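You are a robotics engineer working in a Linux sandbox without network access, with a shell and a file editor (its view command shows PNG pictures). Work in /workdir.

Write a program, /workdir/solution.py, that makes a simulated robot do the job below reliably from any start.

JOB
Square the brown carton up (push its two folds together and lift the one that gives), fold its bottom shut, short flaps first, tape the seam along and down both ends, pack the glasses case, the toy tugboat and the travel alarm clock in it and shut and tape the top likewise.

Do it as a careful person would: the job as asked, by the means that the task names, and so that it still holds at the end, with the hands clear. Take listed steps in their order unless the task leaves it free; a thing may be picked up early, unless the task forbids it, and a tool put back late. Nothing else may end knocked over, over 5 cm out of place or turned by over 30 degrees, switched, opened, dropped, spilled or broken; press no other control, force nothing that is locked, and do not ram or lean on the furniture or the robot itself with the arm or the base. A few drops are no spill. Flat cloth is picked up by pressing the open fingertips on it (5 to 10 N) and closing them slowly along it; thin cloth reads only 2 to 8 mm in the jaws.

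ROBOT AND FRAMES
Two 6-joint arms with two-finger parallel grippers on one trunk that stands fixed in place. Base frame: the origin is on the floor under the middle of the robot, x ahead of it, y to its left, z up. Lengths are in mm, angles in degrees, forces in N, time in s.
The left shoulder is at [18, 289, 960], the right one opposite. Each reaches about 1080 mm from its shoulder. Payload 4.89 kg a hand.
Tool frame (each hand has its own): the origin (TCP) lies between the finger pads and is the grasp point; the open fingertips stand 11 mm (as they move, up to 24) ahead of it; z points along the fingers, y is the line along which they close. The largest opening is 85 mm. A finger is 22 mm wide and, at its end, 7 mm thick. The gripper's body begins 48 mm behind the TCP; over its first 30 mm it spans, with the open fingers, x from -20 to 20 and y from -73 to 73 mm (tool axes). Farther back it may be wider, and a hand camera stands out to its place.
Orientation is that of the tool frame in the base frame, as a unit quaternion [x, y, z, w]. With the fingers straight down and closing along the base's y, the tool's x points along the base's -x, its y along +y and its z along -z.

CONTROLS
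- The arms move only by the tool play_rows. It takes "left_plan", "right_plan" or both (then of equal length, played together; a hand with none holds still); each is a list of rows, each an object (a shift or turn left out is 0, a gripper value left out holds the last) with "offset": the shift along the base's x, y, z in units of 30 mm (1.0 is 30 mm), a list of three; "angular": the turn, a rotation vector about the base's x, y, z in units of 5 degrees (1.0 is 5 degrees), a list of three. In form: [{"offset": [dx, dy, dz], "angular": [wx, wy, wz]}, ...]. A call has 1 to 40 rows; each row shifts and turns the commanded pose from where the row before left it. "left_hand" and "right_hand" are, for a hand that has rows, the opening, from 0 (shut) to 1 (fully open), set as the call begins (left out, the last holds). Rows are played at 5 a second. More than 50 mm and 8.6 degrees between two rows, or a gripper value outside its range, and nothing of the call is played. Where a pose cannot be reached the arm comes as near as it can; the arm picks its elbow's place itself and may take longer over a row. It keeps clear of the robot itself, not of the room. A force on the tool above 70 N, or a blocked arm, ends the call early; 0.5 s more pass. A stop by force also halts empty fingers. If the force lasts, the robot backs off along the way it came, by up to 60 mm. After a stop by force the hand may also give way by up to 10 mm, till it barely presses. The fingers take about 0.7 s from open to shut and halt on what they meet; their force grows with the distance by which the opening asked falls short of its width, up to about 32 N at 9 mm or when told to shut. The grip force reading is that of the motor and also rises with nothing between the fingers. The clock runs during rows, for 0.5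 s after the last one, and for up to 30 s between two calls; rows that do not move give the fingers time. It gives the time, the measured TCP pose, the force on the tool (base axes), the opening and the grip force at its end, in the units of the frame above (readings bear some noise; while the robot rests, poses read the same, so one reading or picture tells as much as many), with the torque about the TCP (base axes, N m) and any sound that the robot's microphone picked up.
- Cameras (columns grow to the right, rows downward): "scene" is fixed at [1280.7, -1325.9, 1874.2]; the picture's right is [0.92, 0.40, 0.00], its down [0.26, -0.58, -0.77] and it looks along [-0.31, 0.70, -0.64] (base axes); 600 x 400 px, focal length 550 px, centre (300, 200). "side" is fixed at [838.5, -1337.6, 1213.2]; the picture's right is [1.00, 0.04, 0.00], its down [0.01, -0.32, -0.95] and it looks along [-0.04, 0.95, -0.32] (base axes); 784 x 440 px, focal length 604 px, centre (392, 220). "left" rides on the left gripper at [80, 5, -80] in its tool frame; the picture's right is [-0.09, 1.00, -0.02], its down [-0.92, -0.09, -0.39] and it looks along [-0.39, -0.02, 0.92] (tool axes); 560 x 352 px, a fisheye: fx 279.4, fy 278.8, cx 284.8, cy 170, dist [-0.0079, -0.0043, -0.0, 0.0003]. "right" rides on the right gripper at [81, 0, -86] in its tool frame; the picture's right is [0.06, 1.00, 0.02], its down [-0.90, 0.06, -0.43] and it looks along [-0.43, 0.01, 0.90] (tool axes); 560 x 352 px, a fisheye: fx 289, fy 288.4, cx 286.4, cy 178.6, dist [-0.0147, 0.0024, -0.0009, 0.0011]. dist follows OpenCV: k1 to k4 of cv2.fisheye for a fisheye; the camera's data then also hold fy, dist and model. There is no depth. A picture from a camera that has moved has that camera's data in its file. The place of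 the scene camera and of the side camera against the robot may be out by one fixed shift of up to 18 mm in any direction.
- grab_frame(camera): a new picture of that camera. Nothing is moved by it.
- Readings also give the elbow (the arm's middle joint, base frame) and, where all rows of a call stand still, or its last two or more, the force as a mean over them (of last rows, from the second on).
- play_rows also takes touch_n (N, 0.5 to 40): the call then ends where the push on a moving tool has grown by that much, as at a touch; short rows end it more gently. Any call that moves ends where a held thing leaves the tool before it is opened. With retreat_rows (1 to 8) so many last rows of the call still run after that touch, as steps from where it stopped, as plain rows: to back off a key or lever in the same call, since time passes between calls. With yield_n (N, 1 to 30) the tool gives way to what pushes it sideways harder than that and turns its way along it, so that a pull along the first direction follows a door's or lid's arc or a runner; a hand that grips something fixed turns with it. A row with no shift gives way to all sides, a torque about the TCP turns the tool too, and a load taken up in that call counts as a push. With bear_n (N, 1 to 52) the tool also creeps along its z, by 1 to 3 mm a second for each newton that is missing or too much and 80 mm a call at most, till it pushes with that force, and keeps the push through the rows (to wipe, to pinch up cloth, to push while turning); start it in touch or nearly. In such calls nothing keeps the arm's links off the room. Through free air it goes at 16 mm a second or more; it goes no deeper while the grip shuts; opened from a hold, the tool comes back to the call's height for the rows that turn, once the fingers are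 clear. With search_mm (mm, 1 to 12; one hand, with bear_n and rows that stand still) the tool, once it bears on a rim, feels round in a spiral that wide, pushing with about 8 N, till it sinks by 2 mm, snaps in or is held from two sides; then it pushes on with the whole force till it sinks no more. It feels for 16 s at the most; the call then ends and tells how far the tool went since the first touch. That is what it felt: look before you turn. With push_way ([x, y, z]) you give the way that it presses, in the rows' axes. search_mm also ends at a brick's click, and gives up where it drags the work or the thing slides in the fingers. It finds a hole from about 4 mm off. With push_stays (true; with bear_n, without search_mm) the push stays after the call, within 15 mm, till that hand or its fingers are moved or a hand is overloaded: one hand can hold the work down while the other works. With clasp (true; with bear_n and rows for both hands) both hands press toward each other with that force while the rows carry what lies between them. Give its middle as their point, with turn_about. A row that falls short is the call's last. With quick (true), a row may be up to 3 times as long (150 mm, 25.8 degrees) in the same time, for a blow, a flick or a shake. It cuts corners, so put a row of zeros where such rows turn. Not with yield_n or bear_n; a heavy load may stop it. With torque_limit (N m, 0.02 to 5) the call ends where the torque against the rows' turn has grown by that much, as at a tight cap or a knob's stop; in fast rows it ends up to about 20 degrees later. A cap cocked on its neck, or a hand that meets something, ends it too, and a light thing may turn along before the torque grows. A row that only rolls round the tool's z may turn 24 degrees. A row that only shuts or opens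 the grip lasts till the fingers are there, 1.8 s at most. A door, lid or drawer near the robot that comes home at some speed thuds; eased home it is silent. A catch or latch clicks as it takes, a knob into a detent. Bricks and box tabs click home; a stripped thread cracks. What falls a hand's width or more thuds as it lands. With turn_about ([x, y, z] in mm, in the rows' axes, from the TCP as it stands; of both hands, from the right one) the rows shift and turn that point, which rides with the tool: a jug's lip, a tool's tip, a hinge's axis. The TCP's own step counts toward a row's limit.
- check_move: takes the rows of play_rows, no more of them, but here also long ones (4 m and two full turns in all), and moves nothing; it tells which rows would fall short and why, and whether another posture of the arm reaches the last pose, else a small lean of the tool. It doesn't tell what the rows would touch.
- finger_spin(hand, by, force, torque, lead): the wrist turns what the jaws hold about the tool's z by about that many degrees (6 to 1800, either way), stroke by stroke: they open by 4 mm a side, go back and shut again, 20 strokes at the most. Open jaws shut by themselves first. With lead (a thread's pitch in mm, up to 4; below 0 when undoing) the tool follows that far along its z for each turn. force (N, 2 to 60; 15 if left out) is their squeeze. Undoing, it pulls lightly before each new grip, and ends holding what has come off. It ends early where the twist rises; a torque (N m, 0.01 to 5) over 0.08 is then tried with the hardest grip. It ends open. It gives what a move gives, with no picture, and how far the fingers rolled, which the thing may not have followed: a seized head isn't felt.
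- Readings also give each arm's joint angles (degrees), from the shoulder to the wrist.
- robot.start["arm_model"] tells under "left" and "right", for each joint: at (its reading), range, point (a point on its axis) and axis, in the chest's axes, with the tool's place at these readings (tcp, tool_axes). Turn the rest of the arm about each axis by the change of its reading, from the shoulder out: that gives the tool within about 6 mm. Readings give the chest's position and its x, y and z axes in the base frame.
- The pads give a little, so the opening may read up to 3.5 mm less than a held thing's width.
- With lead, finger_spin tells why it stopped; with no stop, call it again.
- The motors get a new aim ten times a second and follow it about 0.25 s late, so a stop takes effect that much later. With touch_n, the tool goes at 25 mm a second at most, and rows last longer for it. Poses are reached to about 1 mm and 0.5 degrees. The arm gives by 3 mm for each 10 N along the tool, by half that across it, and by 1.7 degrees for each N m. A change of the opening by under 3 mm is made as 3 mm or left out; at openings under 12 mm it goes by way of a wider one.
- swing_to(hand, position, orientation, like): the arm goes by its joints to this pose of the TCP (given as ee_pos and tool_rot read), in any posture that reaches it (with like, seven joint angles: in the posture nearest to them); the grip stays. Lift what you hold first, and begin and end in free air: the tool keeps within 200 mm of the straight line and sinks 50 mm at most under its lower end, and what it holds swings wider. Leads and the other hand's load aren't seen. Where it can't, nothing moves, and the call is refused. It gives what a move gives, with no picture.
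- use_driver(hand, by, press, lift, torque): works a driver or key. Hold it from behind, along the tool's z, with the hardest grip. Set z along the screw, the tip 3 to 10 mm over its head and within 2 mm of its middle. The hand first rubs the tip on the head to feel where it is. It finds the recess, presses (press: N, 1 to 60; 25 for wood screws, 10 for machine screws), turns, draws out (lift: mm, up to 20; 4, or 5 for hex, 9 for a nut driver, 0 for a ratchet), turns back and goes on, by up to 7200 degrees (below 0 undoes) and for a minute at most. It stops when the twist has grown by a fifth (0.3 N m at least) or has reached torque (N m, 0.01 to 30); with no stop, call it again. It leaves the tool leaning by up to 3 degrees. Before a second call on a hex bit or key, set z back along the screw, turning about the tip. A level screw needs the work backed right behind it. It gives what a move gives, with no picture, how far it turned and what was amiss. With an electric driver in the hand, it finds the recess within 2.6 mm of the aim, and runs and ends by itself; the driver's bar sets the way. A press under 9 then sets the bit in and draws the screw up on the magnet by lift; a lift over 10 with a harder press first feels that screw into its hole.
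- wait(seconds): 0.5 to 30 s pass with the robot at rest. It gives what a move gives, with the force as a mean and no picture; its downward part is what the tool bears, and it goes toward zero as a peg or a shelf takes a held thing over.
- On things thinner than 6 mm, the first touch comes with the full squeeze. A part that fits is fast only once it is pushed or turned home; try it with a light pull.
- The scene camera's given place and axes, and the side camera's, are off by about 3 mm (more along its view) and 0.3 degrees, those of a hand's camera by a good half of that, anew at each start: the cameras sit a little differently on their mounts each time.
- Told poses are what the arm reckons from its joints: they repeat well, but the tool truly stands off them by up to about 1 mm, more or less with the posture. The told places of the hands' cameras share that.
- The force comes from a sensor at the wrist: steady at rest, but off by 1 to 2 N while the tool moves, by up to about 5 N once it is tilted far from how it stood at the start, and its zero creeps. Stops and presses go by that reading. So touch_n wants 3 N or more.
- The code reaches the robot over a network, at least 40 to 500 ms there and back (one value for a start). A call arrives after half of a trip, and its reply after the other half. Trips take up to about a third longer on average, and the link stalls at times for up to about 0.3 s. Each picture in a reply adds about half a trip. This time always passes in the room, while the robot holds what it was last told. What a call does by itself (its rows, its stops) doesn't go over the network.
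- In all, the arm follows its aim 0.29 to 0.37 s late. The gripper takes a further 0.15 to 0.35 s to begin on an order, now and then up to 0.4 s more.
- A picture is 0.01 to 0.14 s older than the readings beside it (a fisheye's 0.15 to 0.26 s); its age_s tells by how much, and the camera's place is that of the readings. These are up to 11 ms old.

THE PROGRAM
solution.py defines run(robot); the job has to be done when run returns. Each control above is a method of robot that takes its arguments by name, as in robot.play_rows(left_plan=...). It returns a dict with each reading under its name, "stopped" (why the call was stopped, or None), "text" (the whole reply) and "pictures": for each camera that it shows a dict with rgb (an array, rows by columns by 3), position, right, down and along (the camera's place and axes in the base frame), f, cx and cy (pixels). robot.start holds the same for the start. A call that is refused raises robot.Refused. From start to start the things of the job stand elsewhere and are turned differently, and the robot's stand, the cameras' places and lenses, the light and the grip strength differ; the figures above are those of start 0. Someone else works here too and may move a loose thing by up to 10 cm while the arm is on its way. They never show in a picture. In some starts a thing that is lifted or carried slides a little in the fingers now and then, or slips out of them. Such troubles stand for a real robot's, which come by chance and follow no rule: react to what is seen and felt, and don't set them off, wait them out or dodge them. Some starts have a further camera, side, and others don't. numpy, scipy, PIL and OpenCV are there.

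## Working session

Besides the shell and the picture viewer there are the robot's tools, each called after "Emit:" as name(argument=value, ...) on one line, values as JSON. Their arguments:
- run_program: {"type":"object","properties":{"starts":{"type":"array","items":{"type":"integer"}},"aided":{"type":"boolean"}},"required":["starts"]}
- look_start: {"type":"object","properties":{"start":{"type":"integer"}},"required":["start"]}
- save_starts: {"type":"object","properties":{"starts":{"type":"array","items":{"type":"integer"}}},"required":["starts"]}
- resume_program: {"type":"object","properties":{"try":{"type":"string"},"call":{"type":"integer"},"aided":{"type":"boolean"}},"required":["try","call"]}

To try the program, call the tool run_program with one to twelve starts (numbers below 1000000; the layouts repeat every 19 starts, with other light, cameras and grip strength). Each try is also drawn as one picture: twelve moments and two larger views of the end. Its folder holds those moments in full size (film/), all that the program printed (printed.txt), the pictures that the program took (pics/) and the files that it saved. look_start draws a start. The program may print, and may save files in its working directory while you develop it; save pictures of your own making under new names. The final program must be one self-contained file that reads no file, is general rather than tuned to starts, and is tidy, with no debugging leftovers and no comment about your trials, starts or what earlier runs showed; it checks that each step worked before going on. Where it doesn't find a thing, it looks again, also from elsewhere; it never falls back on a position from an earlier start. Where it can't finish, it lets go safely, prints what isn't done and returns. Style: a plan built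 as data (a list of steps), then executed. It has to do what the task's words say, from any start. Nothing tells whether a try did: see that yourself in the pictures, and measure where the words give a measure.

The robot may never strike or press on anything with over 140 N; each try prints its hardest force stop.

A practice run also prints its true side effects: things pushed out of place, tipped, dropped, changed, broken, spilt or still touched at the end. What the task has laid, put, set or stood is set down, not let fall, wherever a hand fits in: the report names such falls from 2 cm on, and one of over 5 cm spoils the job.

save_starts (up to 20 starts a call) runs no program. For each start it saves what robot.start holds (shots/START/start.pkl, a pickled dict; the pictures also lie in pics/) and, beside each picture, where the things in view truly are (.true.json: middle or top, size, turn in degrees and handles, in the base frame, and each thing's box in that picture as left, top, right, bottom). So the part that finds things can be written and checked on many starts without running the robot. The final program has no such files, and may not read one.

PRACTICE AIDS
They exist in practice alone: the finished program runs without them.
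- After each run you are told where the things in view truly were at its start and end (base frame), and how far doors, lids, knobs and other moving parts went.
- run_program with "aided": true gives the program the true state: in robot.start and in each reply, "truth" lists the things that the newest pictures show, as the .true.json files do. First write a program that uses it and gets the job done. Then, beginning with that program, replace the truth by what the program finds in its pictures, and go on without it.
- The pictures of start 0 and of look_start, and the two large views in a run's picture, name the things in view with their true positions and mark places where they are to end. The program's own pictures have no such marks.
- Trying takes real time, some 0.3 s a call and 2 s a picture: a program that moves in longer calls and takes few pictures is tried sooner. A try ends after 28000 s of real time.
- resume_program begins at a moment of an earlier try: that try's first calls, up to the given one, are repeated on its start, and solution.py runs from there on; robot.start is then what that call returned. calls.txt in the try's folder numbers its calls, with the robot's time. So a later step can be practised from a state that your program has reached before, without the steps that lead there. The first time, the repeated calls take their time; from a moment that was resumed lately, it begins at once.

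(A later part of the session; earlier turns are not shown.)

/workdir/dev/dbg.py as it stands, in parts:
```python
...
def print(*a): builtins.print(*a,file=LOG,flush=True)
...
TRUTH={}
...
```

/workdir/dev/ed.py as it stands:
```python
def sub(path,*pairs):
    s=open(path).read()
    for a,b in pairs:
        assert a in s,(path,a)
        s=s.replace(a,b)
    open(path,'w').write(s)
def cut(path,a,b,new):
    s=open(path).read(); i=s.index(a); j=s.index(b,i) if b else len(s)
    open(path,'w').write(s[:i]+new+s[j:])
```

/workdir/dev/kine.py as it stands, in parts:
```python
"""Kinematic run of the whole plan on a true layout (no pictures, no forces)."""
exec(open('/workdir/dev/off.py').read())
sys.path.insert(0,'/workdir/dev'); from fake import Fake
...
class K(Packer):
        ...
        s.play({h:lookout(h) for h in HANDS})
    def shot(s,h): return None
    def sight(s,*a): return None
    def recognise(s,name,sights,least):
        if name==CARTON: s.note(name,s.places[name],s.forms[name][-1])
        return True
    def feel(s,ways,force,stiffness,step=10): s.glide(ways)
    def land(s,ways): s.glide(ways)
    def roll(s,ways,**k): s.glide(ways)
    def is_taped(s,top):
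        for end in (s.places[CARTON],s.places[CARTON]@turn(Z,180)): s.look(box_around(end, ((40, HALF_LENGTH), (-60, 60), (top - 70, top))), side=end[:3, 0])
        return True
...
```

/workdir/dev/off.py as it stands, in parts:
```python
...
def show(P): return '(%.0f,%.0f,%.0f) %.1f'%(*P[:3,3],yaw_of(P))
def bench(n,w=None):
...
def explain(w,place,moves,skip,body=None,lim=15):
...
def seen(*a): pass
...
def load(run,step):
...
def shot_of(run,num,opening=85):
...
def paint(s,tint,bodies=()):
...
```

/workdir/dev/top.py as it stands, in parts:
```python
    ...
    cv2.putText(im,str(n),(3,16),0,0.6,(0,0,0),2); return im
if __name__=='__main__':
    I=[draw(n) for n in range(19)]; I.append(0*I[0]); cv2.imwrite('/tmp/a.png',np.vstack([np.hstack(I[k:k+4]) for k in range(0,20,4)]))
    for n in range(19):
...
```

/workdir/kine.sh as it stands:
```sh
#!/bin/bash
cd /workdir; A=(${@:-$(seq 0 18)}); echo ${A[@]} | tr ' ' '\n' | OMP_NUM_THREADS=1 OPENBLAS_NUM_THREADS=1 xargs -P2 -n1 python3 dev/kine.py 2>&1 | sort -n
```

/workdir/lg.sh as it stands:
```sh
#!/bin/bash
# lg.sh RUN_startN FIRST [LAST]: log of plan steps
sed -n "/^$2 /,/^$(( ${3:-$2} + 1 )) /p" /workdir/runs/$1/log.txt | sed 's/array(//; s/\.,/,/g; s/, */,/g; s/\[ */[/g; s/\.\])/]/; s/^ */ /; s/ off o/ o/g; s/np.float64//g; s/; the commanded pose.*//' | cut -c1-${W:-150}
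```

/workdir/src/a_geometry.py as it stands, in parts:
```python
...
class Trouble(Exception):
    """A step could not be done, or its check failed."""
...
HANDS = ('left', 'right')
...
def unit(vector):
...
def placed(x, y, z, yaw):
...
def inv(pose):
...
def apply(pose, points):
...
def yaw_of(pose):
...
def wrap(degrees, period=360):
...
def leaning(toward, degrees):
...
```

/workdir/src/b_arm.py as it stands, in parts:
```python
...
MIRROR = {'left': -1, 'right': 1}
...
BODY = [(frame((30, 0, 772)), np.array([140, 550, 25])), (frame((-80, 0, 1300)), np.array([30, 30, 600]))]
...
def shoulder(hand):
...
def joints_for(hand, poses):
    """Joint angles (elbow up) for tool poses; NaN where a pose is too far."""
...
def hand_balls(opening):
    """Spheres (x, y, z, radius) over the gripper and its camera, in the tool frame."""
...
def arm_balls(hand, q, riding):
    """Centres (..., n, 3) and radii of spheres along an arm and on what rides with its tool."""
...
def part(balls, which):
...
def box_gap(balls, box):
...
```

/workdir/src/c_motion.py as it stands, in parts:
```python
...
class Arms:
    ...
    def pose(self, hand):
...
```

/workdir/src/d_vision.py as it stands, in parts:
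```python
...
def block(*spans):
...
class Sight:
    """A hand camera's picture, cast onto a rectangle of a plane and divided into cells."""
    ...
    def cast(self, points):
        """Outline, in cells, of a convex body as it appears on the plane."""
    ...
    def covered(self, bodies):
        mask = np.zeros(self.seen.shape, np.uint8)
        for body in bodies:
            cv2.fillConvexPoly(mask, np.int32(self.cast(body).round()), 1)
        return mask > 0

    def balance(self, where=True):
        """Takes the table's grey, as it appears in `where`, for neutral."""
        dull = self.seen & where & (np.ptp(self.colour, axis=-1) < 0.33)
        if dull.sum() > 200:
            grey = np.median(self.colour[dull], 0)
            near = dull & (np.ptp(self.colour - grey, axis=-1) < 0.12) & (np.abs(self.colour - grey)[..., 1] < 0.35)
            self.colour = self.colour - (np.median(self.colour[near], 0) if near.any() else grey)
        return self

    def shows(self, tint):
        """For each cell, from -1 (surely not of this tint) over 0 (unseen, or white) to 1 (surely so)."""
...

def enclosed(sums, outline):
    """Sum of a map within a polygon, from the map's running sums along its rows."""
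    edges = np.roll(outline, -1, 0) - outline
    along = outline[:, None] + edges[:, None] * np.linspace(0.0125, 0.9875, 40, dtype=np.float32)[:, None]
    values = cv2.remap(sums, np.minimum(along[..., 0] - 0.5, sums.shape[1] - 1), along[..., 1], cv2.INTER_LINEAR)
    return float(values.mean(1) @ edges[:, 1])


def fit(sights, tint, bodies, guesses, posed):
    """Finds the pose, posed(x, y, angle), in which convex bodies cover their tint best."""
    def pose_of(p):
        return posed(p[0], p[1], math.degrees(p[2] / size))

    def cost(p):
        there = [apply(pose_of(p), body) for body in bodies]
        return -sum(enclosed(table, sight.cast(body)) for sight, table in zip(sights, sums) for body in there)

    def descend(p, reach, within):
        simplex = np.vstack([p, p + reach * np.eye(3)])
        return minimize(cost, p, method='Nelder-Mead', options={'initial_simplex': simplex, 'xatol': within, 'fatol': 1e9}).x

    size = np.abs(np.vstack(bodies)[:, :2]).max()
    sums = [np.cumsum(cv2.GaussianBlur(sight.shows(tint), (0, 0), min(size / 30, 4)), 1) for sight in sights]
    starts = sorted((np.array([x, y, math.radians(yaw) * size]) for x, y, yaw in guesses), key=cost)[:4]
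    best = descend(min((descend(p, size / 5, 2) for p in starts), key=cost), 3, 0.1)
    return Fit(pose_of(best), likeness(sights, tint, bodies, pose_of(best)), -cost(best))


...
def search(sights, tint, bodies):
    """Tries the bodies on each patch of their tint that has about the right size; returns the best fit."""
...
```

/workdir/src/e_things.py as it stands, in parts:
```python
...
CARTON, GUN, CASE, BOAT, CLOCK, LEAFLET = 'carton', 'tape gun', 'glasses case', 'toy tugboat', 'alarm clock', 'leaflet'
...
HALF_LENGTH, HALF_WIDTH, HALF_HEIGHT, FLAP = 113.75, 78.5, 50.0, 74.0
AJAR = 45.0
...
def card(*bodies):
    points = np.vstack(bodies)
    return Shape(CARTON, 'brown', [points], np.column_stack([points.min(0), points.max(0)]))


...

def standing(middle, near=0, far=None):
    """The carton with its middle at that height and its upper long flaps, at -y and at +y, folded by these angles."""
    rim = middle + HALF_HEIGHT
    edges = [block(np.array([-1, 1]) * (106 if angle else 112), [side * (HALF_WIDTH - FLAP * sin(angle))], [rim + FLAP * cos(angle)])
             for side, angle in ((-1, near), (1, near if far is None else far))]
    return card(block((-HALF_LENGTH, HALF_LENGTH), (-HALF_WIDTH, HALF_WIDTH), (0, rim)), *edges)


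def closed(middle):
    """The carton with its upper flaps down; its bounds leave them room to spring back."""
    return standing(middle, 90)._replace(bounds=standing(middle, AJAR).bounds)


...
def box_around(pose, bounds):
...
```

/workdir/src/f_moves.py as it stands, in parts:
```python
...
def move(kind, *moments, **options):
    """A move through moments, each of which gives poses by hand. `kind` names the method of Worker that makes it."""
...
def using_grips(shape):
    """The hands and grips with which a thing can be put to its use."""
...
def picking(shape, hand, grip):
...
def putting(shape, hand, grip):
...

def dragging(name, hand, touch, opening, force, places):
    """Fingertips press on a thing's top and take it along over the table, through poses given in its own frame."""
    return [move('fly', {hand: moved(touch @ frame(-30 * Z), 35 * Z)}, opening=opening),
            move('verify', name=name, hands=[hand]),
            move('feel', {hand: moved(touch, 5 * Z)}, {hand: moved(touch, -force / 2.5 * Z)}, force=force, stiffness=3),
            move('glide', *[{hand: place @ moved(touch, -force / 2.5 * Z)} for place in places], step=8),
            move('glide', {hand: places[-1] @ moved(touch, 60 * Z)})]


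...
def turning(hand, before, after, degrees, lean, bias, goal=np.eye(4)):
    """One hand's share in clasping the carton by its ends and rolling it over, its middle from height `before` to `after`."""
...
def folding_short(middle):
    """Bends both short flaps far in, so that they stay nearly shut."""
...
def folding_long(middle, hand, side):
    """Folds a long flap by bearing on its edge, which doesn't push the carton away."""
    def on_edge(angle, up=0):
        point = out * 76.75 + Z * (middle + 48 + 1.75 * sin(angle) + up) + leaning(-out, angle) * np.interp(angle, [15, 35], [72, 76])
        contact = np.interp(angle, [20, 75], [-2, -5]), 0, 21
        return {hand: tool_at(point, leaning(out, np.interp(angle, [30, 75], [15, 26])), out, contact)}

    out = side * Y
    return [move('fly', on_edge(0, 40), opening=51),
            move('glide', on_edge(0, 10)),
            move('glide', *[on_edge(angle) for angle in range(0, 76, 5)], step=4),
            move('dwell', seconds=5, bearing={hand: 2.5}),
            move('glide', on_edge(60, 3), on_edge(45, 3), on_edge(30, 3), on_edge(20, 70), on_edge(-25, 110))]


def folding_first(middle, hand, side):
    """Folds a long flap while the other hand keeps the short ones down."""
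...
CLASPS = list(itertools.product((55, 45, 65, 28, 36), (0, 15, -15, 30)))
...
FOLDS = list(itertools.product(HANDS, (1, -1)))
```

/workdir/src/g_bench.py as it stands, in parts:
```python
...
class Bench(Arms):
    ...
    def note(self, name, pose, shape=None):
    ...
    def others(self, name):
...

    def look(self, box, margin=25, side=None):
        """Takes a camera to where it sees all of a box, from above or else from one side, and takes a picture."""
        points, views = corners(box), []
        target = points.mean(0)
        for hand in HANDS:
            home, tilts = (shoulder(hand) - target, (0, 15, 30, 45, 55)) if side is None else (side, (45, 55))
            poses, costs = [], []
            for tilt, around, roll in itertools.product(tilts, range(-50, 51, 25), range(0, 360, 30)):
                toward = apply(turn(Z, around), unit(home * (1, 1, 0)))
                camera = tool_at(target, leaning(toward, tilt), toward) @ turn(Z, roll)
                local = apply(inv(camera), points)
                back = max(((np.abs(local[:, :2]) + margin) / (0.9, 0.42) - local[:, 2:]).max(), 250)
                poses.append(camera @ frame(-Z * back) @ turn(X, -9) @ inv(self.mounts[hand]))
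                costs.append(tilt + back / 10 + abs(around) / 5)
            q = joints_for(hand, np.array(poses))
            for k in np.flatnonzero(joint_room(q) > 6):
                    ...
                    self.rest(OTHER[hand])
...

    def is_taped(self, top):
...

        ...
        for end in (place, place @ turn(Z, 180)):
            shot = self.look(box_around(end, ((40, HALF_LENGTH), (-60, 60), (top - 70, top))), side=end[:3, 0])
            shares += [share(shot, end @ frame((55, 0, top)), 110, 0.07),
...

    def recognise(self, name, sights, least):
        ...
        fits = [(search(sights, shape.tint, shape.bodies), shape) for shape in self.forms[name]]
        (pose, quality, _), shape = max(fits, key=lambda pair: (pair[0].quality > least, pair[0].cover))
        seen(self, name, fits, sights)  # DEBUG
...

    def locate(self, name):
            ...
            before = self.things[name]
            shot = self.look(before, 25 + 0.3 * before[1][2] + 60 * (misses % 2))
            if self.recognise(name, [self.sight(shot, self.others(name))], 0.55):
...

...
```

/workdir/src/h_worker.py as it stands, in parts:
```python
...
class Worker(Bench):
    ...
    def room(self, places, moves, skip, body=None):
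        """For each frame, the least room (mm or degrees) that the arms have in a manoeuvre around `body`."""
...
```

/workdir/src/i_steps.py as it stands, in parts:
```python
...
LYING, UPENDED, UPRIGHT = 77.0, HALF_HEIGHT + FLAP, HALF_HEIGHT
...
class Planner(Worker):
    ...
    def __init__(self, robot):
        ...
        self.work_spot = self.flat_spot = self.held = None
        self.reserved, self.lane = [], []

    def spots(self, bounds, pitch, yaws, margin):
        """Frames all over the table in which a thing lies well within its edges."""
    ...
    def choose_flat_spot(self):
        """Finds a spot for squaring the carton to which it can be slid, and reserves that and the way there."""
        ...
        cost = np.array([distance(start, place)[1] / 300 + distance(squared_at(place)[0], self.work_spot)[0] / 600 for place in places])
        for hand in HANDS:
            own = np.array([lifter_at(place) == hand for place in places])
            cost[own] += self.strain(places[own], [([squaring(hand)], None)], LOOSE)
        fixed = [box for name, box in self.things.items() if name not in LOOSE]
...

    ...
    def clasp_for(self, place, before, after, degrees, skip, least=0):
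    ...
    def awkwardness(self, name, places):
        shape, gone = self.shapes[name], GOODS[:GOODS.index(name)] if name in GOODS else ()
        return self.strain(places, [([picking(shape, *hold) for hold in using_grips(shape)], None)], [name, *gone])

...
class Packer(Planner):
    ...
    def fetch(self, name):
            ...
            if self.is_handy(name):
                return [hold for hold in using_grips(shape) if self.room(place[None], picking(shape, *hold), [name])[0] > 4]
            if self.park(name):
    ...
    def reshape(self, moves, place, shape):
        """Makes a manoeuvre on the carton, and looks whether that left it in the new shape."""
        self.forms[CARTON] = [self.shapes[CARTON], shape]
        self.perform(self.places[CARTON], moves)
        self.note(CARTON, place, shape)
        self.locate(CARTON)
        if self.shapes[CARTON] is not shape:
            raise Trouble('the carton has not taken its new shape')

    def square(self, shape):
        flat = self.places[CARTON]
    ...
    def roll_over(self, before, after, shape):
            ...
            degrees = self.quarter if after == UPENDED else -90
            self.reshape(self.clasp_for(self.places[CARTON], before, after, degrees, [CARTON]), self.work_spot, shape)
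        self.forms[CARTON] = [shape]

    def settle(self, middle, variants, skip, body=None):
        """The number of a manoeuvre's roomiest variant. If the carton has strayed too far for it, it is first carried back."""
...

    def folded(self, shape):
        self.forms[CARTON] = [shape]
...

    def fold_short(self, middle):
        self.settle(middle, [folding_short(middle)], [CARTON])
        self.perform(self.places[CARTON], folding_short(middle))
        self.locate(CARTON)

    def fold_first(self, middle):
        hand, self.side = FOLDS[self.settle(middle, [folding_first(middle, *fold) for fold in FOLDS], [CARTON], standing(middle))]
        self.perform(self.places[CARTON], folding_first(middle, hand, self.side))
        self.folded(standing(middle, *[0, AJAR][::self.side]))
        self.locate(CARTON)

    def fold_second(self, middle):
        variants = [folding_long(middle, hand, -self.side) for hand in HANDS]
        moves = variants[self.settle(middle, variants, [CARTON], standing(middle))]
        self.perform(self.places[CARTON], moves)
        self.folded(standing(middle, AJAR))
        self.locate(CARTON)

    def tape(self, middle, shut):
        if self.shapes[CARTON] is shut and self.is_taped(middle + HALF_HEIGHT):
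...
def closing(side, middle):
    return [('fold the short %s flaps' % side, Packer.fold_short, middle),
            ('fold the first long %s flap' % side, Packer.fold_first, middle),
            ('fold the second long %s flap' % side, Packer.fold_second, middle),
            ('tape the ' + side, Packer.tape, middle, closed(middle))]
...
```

```bash
cd /workdir
cat > /tmp/e.py <<'E'
exec(open('/workdir/dev/ed.py').read())
cut('src/d_vision.py',"def enclosed(","def fit(",'''def filled(outlines, shape):
    mask = np.zeros(shape, np.uint8)
    for outline in outlines:
        cv2.fillConvexPoly(mask, np.int32(16 * outline), 1, shift=4)
    return mask > 0


def enclosed(values, outlines):
    """Sum of a map within the union of convex outlines."""
    points = np.vstack(outlines)
    low, high = np.clip([points.min(0) - 1, points.max(0) + 2], 0, values.shape[::-1]).astype(int)
    window = values[low[1]:high[1], low[0]:high[0]]
    return float(window[filled([outline - low for outline in outlines], window.shape)].sum()) if window.size else 0


''')
cut('src/d_vision.py',"        mask = np.zeros(self.seen.shape","\n    def balance","        return filled(map(self.cast, bodies), self.seen.shape)\n")
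sub('src/d_vision.py',("enclosed(table, sight.cast(body)) for sight, table in zip(sights, sums) for body in there)","enclosed(values, [sight.cast(body) for body in there]) for sight, values in zip(sights, maps))"),
("sums = [np.cumsum(cv2.GaussianBlur(sight.shows(tint), (0, 0), min(size / 30, 4)), 1) for","maps = [cv2.GaussianBlur(sight.shows(tint), (0, 0), min(size / 30, 4)) for"))
cut('src/e_things.py',"def standing(","def closed(",'''def standing(middle, short=0, near=0, far=None):
    """The carton with its middle at that height; its upper short flaps, and the long ones at -y and +y, are folded by these angles."""
    def flap(out, hinge, half, angle):
        return np.array([out * hinge + np.cross(Z, out) * along + Z * rim + leaning(-out, angle) * up
                         for along in (-half, half) for up in (0, FLAP)])

    rim = middle + HALF_HEIGHT
    return card(*[flap(out, HALF_LENGTH, HALF_WIDTH - 5, short) - 4 * Z for out in (-X, X)],
                flap(-Y, HALF_WIDTH, HALF_LENGTH - 5, near), flap(Y, HALF_WIDTH, HALF_LENGTH - 5, near if far is None else far),
                block((-HALF_LENGTH, HALF_LENGTH), (-HALF_WIDTH, HALF_WIDTH), (0, rim)))


''')
sub('src/e_things.py',("'brown', [points], np","'brown', list(bodies), np"),("standing(middle, 90)._replace(bounds=standing(middle, AJAR).bounds)","standing(middle, 90, 90)._replace(bounds=standing(middle, 90, AJAR).bounds)"))
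sub('src/i_steps.py',("standing(middle, 90)","standing(middle, 90, 90)"),("standing(middle, AJAR)","standing(middle, 90, AJAR)"),("standing(middle, *[0","standing(middle, 85, *[0"))
E
python3 /tmp/e.py; cat > dev/cvis.py <<'E'
"""carton locate on the last hand picture of each step, against the TRUTH lines"""
exec(open('/workdir/dev/off.py').read())
import os
def cases(run):
    files=sorted(glob.glob('/workdir/runs/%s/pics/*.png'%run),key=lambda p:int(os.path.basename(p).split('_')[0])); files=[f for f in files if '/000_' not in f]
    scenes=[i for i,f in enumerate(files) if 'scene' in f]; k=0; prev=''
    for l in open('/workdir/runs/%s/log.txt'%run):
        if re.match(r'\d+ ',l): step=int(l.split()[0])
        if 'TRUTH' in l:
            if 'TROUBLE' in prev: k+=2
            else:
                m=re.search(r'box \[(.*?)\] (\S+)',l); A={a:float(b) for a,b in re.findall(r'(\w+)=(\S+)',l)}
                if m: yield step,int(os.path.basename(files[scenes[k]-1]).split('_')[0]),placed(*eval(m.group(1)),float(m.group(2))),A
                k+=1
        prev=l
def forms_at(step):
    m=UPENDED if step<11 else UPRIGHT; s=step-(0 if step<11 else 9)
    return {7:[standing(m,72),standing(m)],8:[standing(m,85,0,AJAR),standing(m,85,AJAR,0),standing(m,72)],9:[standing(m,90,AJAR),standing(m,85,0,AJAR),standing(m,85,AJAR,0)]}.get(s,[standing(m)])
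if __name__=='__main__':
  I=[]
  for run in sys.argv[1:]:
    out=[]
    for step,num,T,A in cases(run):
        if step not in (6,7,8,9,15,16,17,18): continue
        w=load(run,step); s=w.sight(shot_of(run,num),w.others(CARTON)); F=[search([s],'brown',f.bodies) for f in forms_at(step)]
        k=int(np.argmax([f.cover for f in F])); f=F[k]; d=apply(inv(f.pose),T[:3,3]); c=sorted(f.cover for f in F)
        out.append('%d:%s%.0f,%.0f,%.0f q%.0f%s'%(step,'abc'[k]*(len(F)>1),d[0],d[1],wrap(yaw_of(T)-yaw_of(f.pose),180),100*f.quality,' +%.0f'%(c[-1]-c[-2]) if len(F)>1 else ''))
        if str(step) in os.environ.get('S','').split(): I.append(np.vstack(paint(s,'brown',[apply(f.pose,b) for b in forms_at(step)[k].bodies])))
    print(run[4:],' | '.join(out).replace('-0','0'),flush=True)
  if I: h=min(i.shape[0] for i in I); im=Image.fromarray(np.hstack([i[:h] for i in I])); im.resize((im.width//2,im.height//2)).save('/tmp/a.png')
E
sed -i 's/^KNOWN=SHAPES+.*/KNOWN=SHAPES+[a for p in PLAN for a in p if isinstance(a,Shape)]/' dev/off.py
export OMP_NUM_THREADS=1; ls -d runs/049* runs/046* | xargs -n1 basename | xargs -P2 -n6 python3 dev/cvis.py
```

```text
start3 6:0,1,0 q94 | 7:a0,1,0 q96 +2968 | 8:a0,-3,0 q99 +0
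start1 6:-1,3,0 q100 | 7:a-1,3,0 q100 +3675 | 8:a-1,-3,0 q98 +0 | 9:a-2,-2,1 q97 +2123
start4 6:2,1,0 q98 | 7:a3,-1,0 q98 +1982 | 8:a1,2,0 q99 +0 | 9:a0,2,0 q100 +2580 | 15:1,1,1 q99 | 16:a0,-1,0 q100 +3403
start5 6:-3,2,0 q100 | 7:a-3,2,0 q100 +4875
start2 6:-2,2,0 q100 | 7:a0,1,0 q97 +6040 | 8:a-1,-1,0 q96 +0 | 9:a2,0,0 q97 +2382 | 15:1,-1,0 q98 | 16:a-2,1,0 q99 +5297 | 17:a-2,0,0 q99 +0 | 18:a-2,1,0 q99 +2478
start6 6:-1,0,0 q100 | 7:a-1,-1,0 q99 +6379 | 8:a0,1,0 q99 +0 | 9:a2,0,0 q99 +2395 | 15:2,0,0 q99 | 16:a1,0,0 q99 +4907 | 17:a-2,-2,0 q99 +0 | 18:a-2,-1,0 q100 +2117
start9 6:4,-1,0 q98 | 7:a3,-1,1 q97 +27473 | 8:a3,-1,0 q99 +0 | 9:a-3,0,0 q99 +1648 | 15:0,0,0 q99 | 16:a-3,1,0 q100 +4258 | 17:a2,-2,0 q100 +0 | 18:a-2,0,1 q99 +1546
start8 6:0,2,0 q99 | 7:a-1,1,0 q98 +225 | 8:a2,1,-1 q88 +0 | 9:a-1,1,0 q94 +1316 | 15:-1,1,0 q100 | 16:a1,0,0 q100 +2026 | 17:a-2,0,0 q100 +0 | 18:a-1,1,0 q99 +1635
start1 6:0,3,1 q99 | 7:a0,2,1 q100 +3712 | 8:a-3,-3,1 q97 +0 | 9:a2,1,0 q98 +2164 | 15:-2,-2,0 q99 | 16:a0,-2,0 q98 +4434 | 17:a0,-3,0 q98 +0 | 18:a2,-1,0 q99 +1839
start13 6:0,0,0 q100 | 7:a-1,0,0 q100 +1419 | 8:a0,-3,0 q87 +0
start18 6:-5,-1,0 q94
```

```bash
cd /workdir && cat > /tmp/e.py <<'E'
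exec(open('/workdir/dev/ed.py').read())
cut('src/i_steps.py',"    def folded(","    def tape(",'''    def fold_short(self, middle):
        self.settle(middle, [folding_short(middle)], [CARTON])
        self.reshape(folding_short(middle), self.places[CARTON], standing(middle, 72))

    def fold_first(self, middle, *shapes):
        if self.shapes[CARTON] is not shapes[self.side > 0]:
            variants = [folding_first(middle, *fold) for fold in FOLDS]
            chosen = self.settle(middle, variants, [CARTON], standing(middle))
            self.side = FOLDS[chosen][1]
            self.reshape(variants[chosen], self.places[CARTON], shapes[self.side > 0])

    def fold_second(self, middle, shape):
        if self.shapes[CARTON] is not shape:
            variants = [folding_long(middle, hand, -self.side) for hand in HANDS]
            self.reshape(variants[self.settle(middle, variants, [CARTON], standing(middle))], self.places[CARTON], shape)

''')
sub('src/i_steps.py',("Packer.fold_first, middle)","Packer.fold_first, middle,\n             standing(middle, 85, AJAR, 0), standing(middle, 85, 0, AJAR))"),
("Packer.fold_second, middle)","Packer.fold_second, middle, standing(middle, 90, AJAR))"),
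("self.forms[CARTON] = [self.shapes[CARTON], shape]","self.forms[CARTON] = [shape, self.shapes[CARTON]]"),
("self.note(CARTON, place, shape)\n        self.locate","self.note(CARTON, place, max(self.forms[CARTON], key=lambda form: form.bounds[2, 1]))\n        self.locate"),
("""            raise Trouble('the carton has not taken its new shape')
""","""            raise Trouble('the carton has not taken its new shape')
        self.forms[CARTON] = [shape]
"""),
("self.work_spot, shape)\n        self.forms[CARTON] = [shape]\n","self.work_spot, shape)\n"),
("        self.reserved, self.lane = [], []\n","        self.reserved, self.lane = [], []\n        self.quarter = self.side = 0\n"),
("self.forms[CARTON] = [standing(middle, 90, AJAR), shut]","self.forms[CARTON] = [shut, standing(middle, 90, AJAR)]"))
sub('src/g_bench.py',("def look(self, box, margin=25, side=None):","def look(self, box, margin, sides, tilts=(0, 15, 30, 45, 55)):"),
("from above or else from one side, and takes a picture","leaning toward one of the sides, and takes a picture"),
("""        for hand in HANDS:
            home, tilts = (shoulder(hand) - target, (0, 15, 30, 45, 55)) if side is None else (side, (45, 55))
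""","""        for hand, side in sides.items():
"""),("unit(home * (1, 1, 0)))\n                camera","unit(side * (1, 1, 0)))\n                camera"),
("abs(around) / 5","abs(around) / 3"),
("shot = self.look(box_around(end, ((40, HALF_LENGTH), (-60, 60), (top - 70, top))), side=end[:3, 0])","shot = self.look(box_around(end, ((40, HALF_LENGTH), (-60, 60), (top - 70, top))), 25, dict.fromkeys(HANDS, end[:3, 0]), (45, 55))"),
("            shot = self.look(before, 25 + 0.3 * before[1][2] + 60 * (misses % 2))",
"""            sides = {hand: shoulder(hand) - before[0][:3, 3] for hand in HANDS}
            if len(self.shapes[name].bodies) > 2:
                sides = {hand: MIRROR[hand] * before[0][:3, 0] for hand in HANDS}
            shot = self.look(before, 25 + 0.3 * before[1][2] + 60 * (misses % 2), sides)"""),
("key=lambda pair: (pair[0].quality > least, pair[0].cover))","key=lambda pair: (pair[0].quality > least, pair[0].cover * (1 + 0.01 * (pair is fits[0]))))"))
sub('src/f_moves.py',("move('glide', *[on_edge(angle) for angle in range(0, 76, 5)], step=4)","move('creep', *[on_edge(angle) for angle in range(0, 76, 5)], force=25)"))
sub('dev/kine.py',("if name==CARTON: s.note(name,s.places[name],s.forms[name][-1])","""if name==CARTON:
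            s.note(name,s.places[name],s.forms[name][0]); F=s.forms[name]
            if len(F)>1 and F[0] is not F[1]:
                v=Sight.__new__(Sight); v.plane,v.half,v.cell=s.top,s.half,1.5; v.eye=apply(inv(s.top),s.eye); v.seen=np.zeros((int(s.half[1]/.75),int(s.half[0]/.75)))
                a,b=(v.covered([apply(s.places[name],x) for x in f.bodies]) for f in F); print('x%d'%((a^b).sum()/100))"""),
("def shot(s,h): return None","def shot(s,h): s.eye=(s.pose(h)@s.mounts[h])[:3,3]"),
("side=end[:3, 0])","25,dict.fromkeys(HANDS,end[:3,0]),(45,55))"))
E
python3 /tmp/e.py; V=1 ./kine.sh 1 4 17 13 3 18| sed 's/work.*park[^;]*;//'; W=120 ./lg.sh 049_start13 6 | head -8; grep -h gauge runs/049*/log.txt | tr '\n' ' '; grep -h "roll r" runs/049_start{1,6,8}/log.txt | cut -c11-60 | paste - - - -
```

```text
1 ok sim 1015 cpu 22  x191; x182; x69; x41; x41; x8; x161; x179; x169; x59; x35; x35; x7
3 ok sim 1049 cpu 24  x176; x163; x51; x41; x29; x7; x161; x178; x178; x59; x36; x35; x7
4 ok sim 912 cpu 28  x178; x159; x50; x41; x37; x6; x156; x177; x168; x54; x35; x35; x7
13 ok sim 949 cpu 32  x191; x163; x51; x41; x40; x7; x161; x181; x175; x57; x35; x35; x7
17 ok sim 884 cpu 21  x162; x174; x69; x41; x41; x8; x147; x178; x149; x59; x35; x36; x7
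18 FAIL tape the bottom: the right hand cannot reach [1024. -492.  873.] sim 504 cpu 16  x147; x153; x69; x41; x40
 6 turn its bottom up t297.5
 verify carton -0.59
 TROUBLE right hand out of reach,approached as far as the arm can: row 2 (row 2: the arm would meet the robot's body; sh
 TRUTH lw=91.2 rw=91.2 lbf=-0.0 rbf=-0.1 rtf=-0.1 ltf=-0.0 bw=88.8 bbf=0.1 fbf=0.3 btf=0.4 ftf=0.0 box [470.0,-88.0,790.
 locate carton (500,-119) 40 err -3 43 0 0.98/35890 0.31/32560
 verify carton -0.61
 glide l F[0.2,-0.1,0.1] o51 | r F[0.2,-0.1,0.8] o51  t373
 feel l F[-11.1,-0.4,-0.8] off[0.8,-0.0,0.0] o51 | r F[11.9,0.3,0.5] off[-0.8,0.0,0.0] o52  t380
  gauge -1.7 3.9 q1.00   gauge -3.4 1.2 q0.95   gauge -2.4 1.2 q1.00   gauge -0.8 -0.8 q0.94   gauge -1.5 3.7 q1.00   gauge -0.1 7.5 q1.00   gauge 0.9 8.0 q1.00  F[4.9,-0.6,-1.5] off[-1.8,-0.0,0.0] o22 ['rip'] t	 F[1.7,0.6,5.1] off[-1.8,-0.0,2.6] o22 ['rip'] t72	 F[1.3,1.0,5.3] off[-1.8,-0.0,0.4] o22 ['rip'] t76	 F[-2.4,2.2,-2.3] off[-2.8,-0.0,0.4] o22 ['rip'] t
 F[4.7,0.2,-0.7] off[-2.7,0.0,0.0] o22 ['rip'] t15	 F[2.1,1.0,6.4] off[-2.7,0.0,2.0] o22 ['rip'] t158	 F[1.9,0.9,4.9] off[-2.7,0.0,-0.2] o22 ['rip'] t16	 F[-3.0,2.6,-2.1] off[-3.7,0.0,-0.2] o22 ['rip'] t
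 F[5.1,-0.8,-0.7] off[-5.8,0.0,0.0] o22 ['rip'] t8	 F[1.4,0.0,7.1] off[-5.8,0.0,1.8] o22 ['rip'] t827	 F[1.2,-0.5,7.1] off[-5.8,0.0,-0.4] o22 ['rip'] t8	 F[-3.8,-0.8,0.7] off[-3.7,-0.0,-0.4] o22 ['rip'] 
 F[5.3,0.2,-1.0] off[-0.3,0.0,0.0] o22 ['rip'] t15	 F[1.8,-0.1,10.7] off[-0.3,0.0,4.8] o22 ['rip'] t1	 F[2.0,-0.4,8.2] off[-0.3,0.0,1.8] o22 ['rip'] t15	 F[-6.2,-0.6,0.7] off[-3.7,-0.0,1.8] o22 ['rip'] t
 F[5.3,-0.2,-0.6] off[-2.1,0.0,0.0] o22 ['rip'] t7	 F[0.7,-0.5,7.4] off[-2.1,0.0,3.3] o22 ['rip'] t72	 F[0.7,-1.0,7.9] off[-2.1,0.0,0.2] o22 ['rip'] t75	 F[-5.8,-0.8,2.0] off[-4.2,0.0,0.2] o22 ['rip'] t7
 F[5.2,-0.2,-1.0] off[-1.6,0.0,0.0] o22 ['rip'] t1	 F[0.5,-0.9,8.4] off[-1.6,0.0,2.5] o22 ['rip'] t13	 F[0.3,-0.6,7.6] off[-1.6,0.0,-0.5] o22 ['rip'] t1	 F[-7.1,-1.2,1.8] off[-2.6,0.0,-0.5] o22 ['rip'] t
```

```bash
cd /workdir && cat > /tmp/e.py <<'E'
exec(open('/workdir/dev/ed.py').read())
sub('src/i_steps.py',("[([picking(shape, *hold) for hold in using_grips(shape)], None)]","[([borrowing(shape, *hold) for hold in using_grips(shape)], None)]"),
("if self.room(place[None], picking(shape, *hold), [name])[0] > 4]","if self.room(place[None], borrowing(shape, *hold), [name])[0] > 4]"))
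sub('src/f_moves.py',("def dragging(","def borrowing(shape, hand, grip):\n    return picking(shape, hand, grip) + putting(shape, hand, grip)\n\n\ndef dragging("))
E
python3 /tmp/e.py; cat > /tmp/t1.py <<'E'
exec(open('/workdir/dev/off.py').read())
w=load('049_start13',6); P=w.places[CARTON]; print(show(P),show(w.work_spot))
M=w.clasp_for(P,LYING,UPENDED,w.quarter,[CARTON]); explain(w,P,M,[CARTON],None,30)
for k in (0,2):
    T=P@M[k].ways['right'][0]; q=joints_for('right',T); b=arm_balls('right',q,hand_balls(51)); g=[box_gap(part(b,slice(i,i+1)),BODY[0]) for i in range(len(b[1]))]; i=np.argmin(g[5:])+5
    print(T[:3,3],T[:3,2],q,i,g[i],b[0][i],b[1][i])
print([(c,round(w.room(P[None],turning('right',LYING,UPENDED,w.quarter,*c,inv(P)@w.work_spot),[CARTON])[0])) for c in CLASPS])
E
python3 /tmp/t1.py; awk '$2>297 && $2<375' runs/049_start13/calls.txt | tr '\n' ' '
```

```text
(500,-119,712) -138.9 (578,-49,712) -50.0
   0 F l.q5=28 r.q3=1 r.own=6
   1  l.q5=29 r.q3=4 r.own=8
   2  l.q5=30 r.q3=11 r.own=9
   3  l.q5=30 r.q3=8
   4  r.q3=7
   5  r.q3=24
   8  l.q5=27 r.q3=25
   9  l.q5=27 r.q3=29
   10  l.q5=28 r.q3=25
   11  l.q5=28 r.q3=18
[ 355.5 -232.3  828.3] [ 0.8 -0.2 -0.6] [ 31.9  41.6 159.7 243.4 122.8 -33.9] 29 59.31628156126885 [  98.1 -238.4  902.3] 46.0
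[ 363.1 -225.7  798.3] [ 0.8 -0.2 -0.6] [ 32.3  49.9 156.6 248.4 123.  -33.5] 29 29.60982535148446 [ 105.7 -232.5  872.6] 46.0
[((55, 0), -212), ((55, 15), -234), ((55, -15), -243), ((55, 30), -183), ((45, 0), -241), ((45, 15), -246), ((45, -15), -235), ((45, 30), -252), ((65, 0), -199), ((65, 15), -233), ((65, -15), -174), ((65, 30), -170), ((28, 0), 1), ((28, 15), -46), ((28, -15), -99), ((28, 30), -1), ((36, 0), -3), ((36, 15), -8), ((36, -15), -99), ((36, 30), -251)]
108 297.5 s play_rows 109 297.5 s grab_frame 110 297.8 s grab_frame 111 304.1 s play_rows 112 313.9 s play_rows 113 317.4 s play_rows 114 318.5 s wait 115 318.5 s grab_frame 116 318.8 s grab_frame 117 320.1 s play_rows 118 320.1 s grab_frame 119 320.2 s grab_frame 120 328.6 s play_rows 121 338.3 s play_rows 122 341.4 s play_rows 123 344.4 s play_rows 124 344.5 s grab_frame 125 353.2 s play_rows 126 363.4 s play_rows 127 369.3 s play_rows 128 370.4 s wait 129 370.4 s grab_frame 130 370.6 s grab_frame 131 372.6 s play_rows 
```

```bash
cd /workdir && W=110 ./lg.sh 049_start13 0 1 | tail -10; W=110 ./lg.sh 049_start13 3 3 | grep locate;  W=110 ./lg.sh 049_start13 5 5 | tail -3; cat > /tmp/t1.py <<'E'
exec(open('/workdir/dev/off.py').read())
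w=load('049_start13',2); w.reserved=[]; print(show(w.top),w.half,show(bench(13).top),bench(13).half)
c,s=w.clasp_for,w.slide_for; N=[0]
def cf(place,*a):
    N[0]+=1; cf.p=place
    try: return c(place,*a)
    except Trouble: print('C'+show(place).replace(',712',''),end=' '); raise
def sf(way,*a):
    try: return s(way,*a)
    except Trouble: print('S' if way else 'W',show(cf.p).replace(',712',''),end=' '); raise
w.clasp_for,w.slide_for=cf,sf; w.choose_flat_spot(); print(N)
E
python3 /tmp/t1.py | cut -c1-900
```

```text
 find leaflet (804,-362) -138  0.80/153486
 find gun (369,-498) -86  0.99/4482
 find carton (454,-111) -139  0.84/80864
 find case (857,127) 148 err 4 -3 -0 0.97/12921 0.71/10643
 find tugboat (698,19) 157 err 1 -6 1 0.80/3306 0.59/2384
 find clock (768,-70) 171 err 5 -4 -3 0.84/2598 0.42/1328
 1 choose where to work t38.0
 work [578. -49. 712.] -50 2.68
 flat [571. -71. 712.] -140 0.16
 2 put aside what is in the way t38.0
 locate carton (450,-109) -139  0.97/34693
 locate carton (561,-69) 40  0.96/35604
 locate carton (500,-119) 41 err -2 43 -1 0.31/28789 0.96/36801
 TRUTH bw=88.8 btf=0.4 bbf=0.1 rw=91.2 rtf=-0.1 rbf=-0.1 lw=91.2 ltf=-0.0 lbf=-0.0 box [470.0,-88.0,790.0] -14
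 6 turn its bottom up t297.5
(605,-271,712) 46.5 [597.5 347.5] (604,-268,712) 46.5 [600. 350.]
  flat [571. -71. 712.] -140 0.16
[1]
```

```bash
cd /workdir && W=110 ./lg.sh 049_start13 5 5 | head -12; for r in 1 3 4 5 6 8 18; do grep -h " flat" runs/049_start$r/log.txt | tr '\n' ' '; W=60 ./lg.sh 049_start$r 5 5 | grep -m1 locate; done; ls runs/049_start13/film
```

```text
 5 square the carton up t239.0
 verify carton -0.64
 glide l F[-0.1,0.3,0.1] o51 | r F[0.3,-0.6,0.2] o51  t255
 feel l F[-35.8,0.0,0.7] off[5.9,-0.0,0.0] o51 | r F[38.8,2.0,6.3] off[-5.9,0.0,0.0] o51  t264
 glide l F[-5.9,2.4,-0.5] o51 | r F[5.1,-0.0,0.5] o51  t270
 glide l F[-0.3,0.9,-0.4] o51  t274
 glide r F[15.5,-0.5,45.6] o56  t277
 dwell l F[-0.3,1.2,-0.4] o51 | r F[13.9,-0.7,45.4] o56  t282
 glide r F[0.1,-0.4,-0.7] o49  t288
 locate carton (500,-120) 41 err -1 44 -1 0.31/28076 0.95/36206
 locate carton (500,-119) 41 err -2 43 -1 0.31/28789 0.96/36801
 TRUTH bw=88.8 btf=0.4 bbf=0.1 rw=91.2 rtf=-0.1 rbf=-0.1 lw=91.2 ltf=-0.0 lbf=-0.0 box [470.0,-88.0,790.0] -14
  flat [ 658. -104.  714.] -60 0.1  locate carton (612,-15) -62 err 6 -43 1 0.30/28525 0.95/369
  flat [ 632. -185.  712.] -60 0.06  locate carton (603,-113) 120 err -2 42 -0 0.28/28493 0.92/3
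  flat [ 564. -103.  715.] -100 0.25  locate carton (581,-13) 81 err -1 45 1 0.34/28167 0.90/3598
  flat [ 602. -141.  719.] -50 0.07  locate carton (660,-224) -139  0.70/26213 0.73/26103
  flat [654. -87. 710.] -30 0.07  locate carton (590,-46) 149 err -5 44 1 0.31/27922 0.99/353
  flat [ 662. -138.  716.] -50 0.07  locate carton (614,-74) 130 err -3 43 0 0.29/28122 0.81/349
  flat [628.  46. 720.] 60 0.11  locate carton (591,-27) -120 err -2 44 1 0.37/24923 0.99/29
00_0s.png
01_63s.png
02_89s.png
03_136s.png
04_196s.png
05_288s.png
06_320s.png
07_447s.png
08_577s.png
09_709s.png
10_795s.png
11_831s.png
```

```bash
cd /workdir
for r in 1 3 4 5 6 8 13 18; do echo -n "$r "; W=130 ./lg.sh 049_start$r 5 5 | grep -E 'feel|glide [lr] F[^|]*$' | sed 's/ o[0-9]*  t.*//; s/.*| r//; s/glide//' | tr '\n' ' '; echo; done; W=100 ./lg.sh 049_start5 5 5 | tail -5; python3 mont.py /tmp/a.png 2 0.8 runs/049_start13/film/05_288s.png runs/049_start13/film/04_196s.png
```

```text
1  F[37.0,1.0,0.3] off[-5.5,0.0,0.0]   l F[0.9,0.3,-0.8]   r F[4.6,1.0,9.3]   r F[0.1,0.3,-1.8] 
3  F[35.5,-0.6,1.1] off[-4.8,-0.0,0.0]   l F[0.6,-0.9,-0.0]   r F[13.1,-2.3,33.4]   r F[0.1,-0.5,-0.7] 
4  F[38.9,0.1,0.7] off[-3.6,-0.0,0.0]   l F[-0.6,-0.8,-0.1]   r F[8.7,0.1,20.9]   r F[0.5,0.3,-1.3] 
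5  F[35.9,-1.8,0.8] off[-5.9,-0.0,0.0]   l F[-0.1,-0.1,-0.1]   r F[15.8,-3.6,44.7]   r F[-0.2,0.3,0.0] 
6  F[36.6,0.2,0.5] off[-4.8,0.0,0.0]   l F[-0.5,0.7,-0.6]   r F[11.6,-1.9,28.7]   r F[-0.3,0.2,-0.6] 
8  F[35.1,-0.3,0.4] off[-5.1,-0.0,0.0]   l F[-0.3,-0.1,-0.4]   r F[10.0,-2.6,27.4]   r F[-0.7,-0.4,-0.1] 
13  F[38.8,2.0,6.3] off[-5.9,0.0,0.0]   l F[-0.3,0.9,-0.4]   r F[15.5,-0.5,45.6]   r F[0.1,-0.4,-0.7] 
18  feel r F[-39.6,0.5,7.7] off[5.3,0.0,0.0] o52 | l F[38.7,0.5,0.1] off[-5.3,-0.0,0.0]   r F[-0.5,-0.5,-0.4]   l F[10.9,3.0,27.7]   l F[-0.2,-0.1,-0.9] 
 locate carton (660,-224) -139  0.70/26213 0.73/26103
 locate carton (662,-203) -47 err 1 -43 -1 0.35/31735 0.76/44923
 locate carton (661,-204) 131 err -2 42 1 0.24/29309 0.88/36016
 TRUTH bw=88.7 bbf=0.0 btf=0.1 lw=91.3 lbf=-0.0 ltf=0.1 rw=91.3 rbf=0.0 rtf=0.0 box [631.0,-233.0,79
 6 turn its bottom up t401.9
```

View /tmp/a.png

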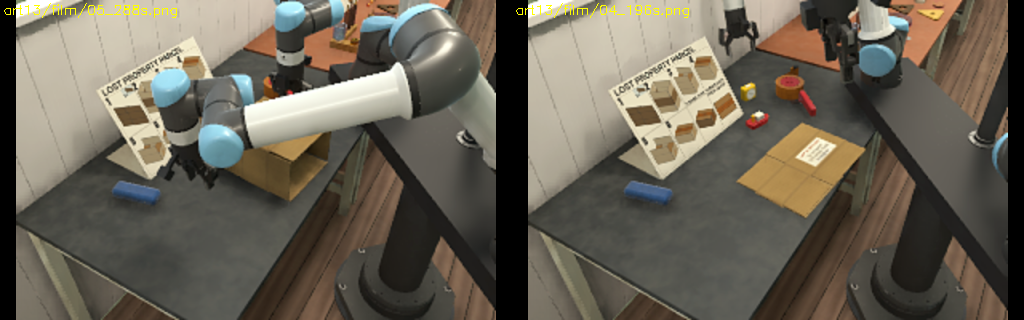

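```bash
cd /workdir && cat > /tmp/t1.py <<'E'
exec(open('/workdir/dev/off.py').read())
for r in sorted(glob.glob('/workdir/runs/04[469]*')):
    try: a,b=[pickle.load(open(r+'/state%02d.pkl'%i,'rb'))['places'][CARTON] for i in (5,6)]; print(r[-8:],show(inv(a)@b),end=' | ')
    except Exception: pass
E
python3 /tmp/t1.py
```

```text
4_start1 (-85,3,0) 0.2 | 4_start2 (-79,3,0) -0.4 | 4_start5 (-77,7,0) -0.3 | 4_start9 (-77,6,0) -0.4 | 6_start1 (-84,5,0) -0.5 | 6_start2 (-120,2,0) 0.3 | 6_start9 (-81,2,0) 0.4 | 9_start1 (-104,4,0) -1.1 | _start13 (79,-1,0) 1.2 | _start18 (-82,1,0) 179.4 | 9_start3 (-80,4,0) -0.3 | 9_start4 (-87,3,0) -0.7 | 9_start5 (80,1,0) -0.5 | 9_start6 (-83,3,0) -1.0 | 9_start8 (-84,2,0) -0.2 | 
```

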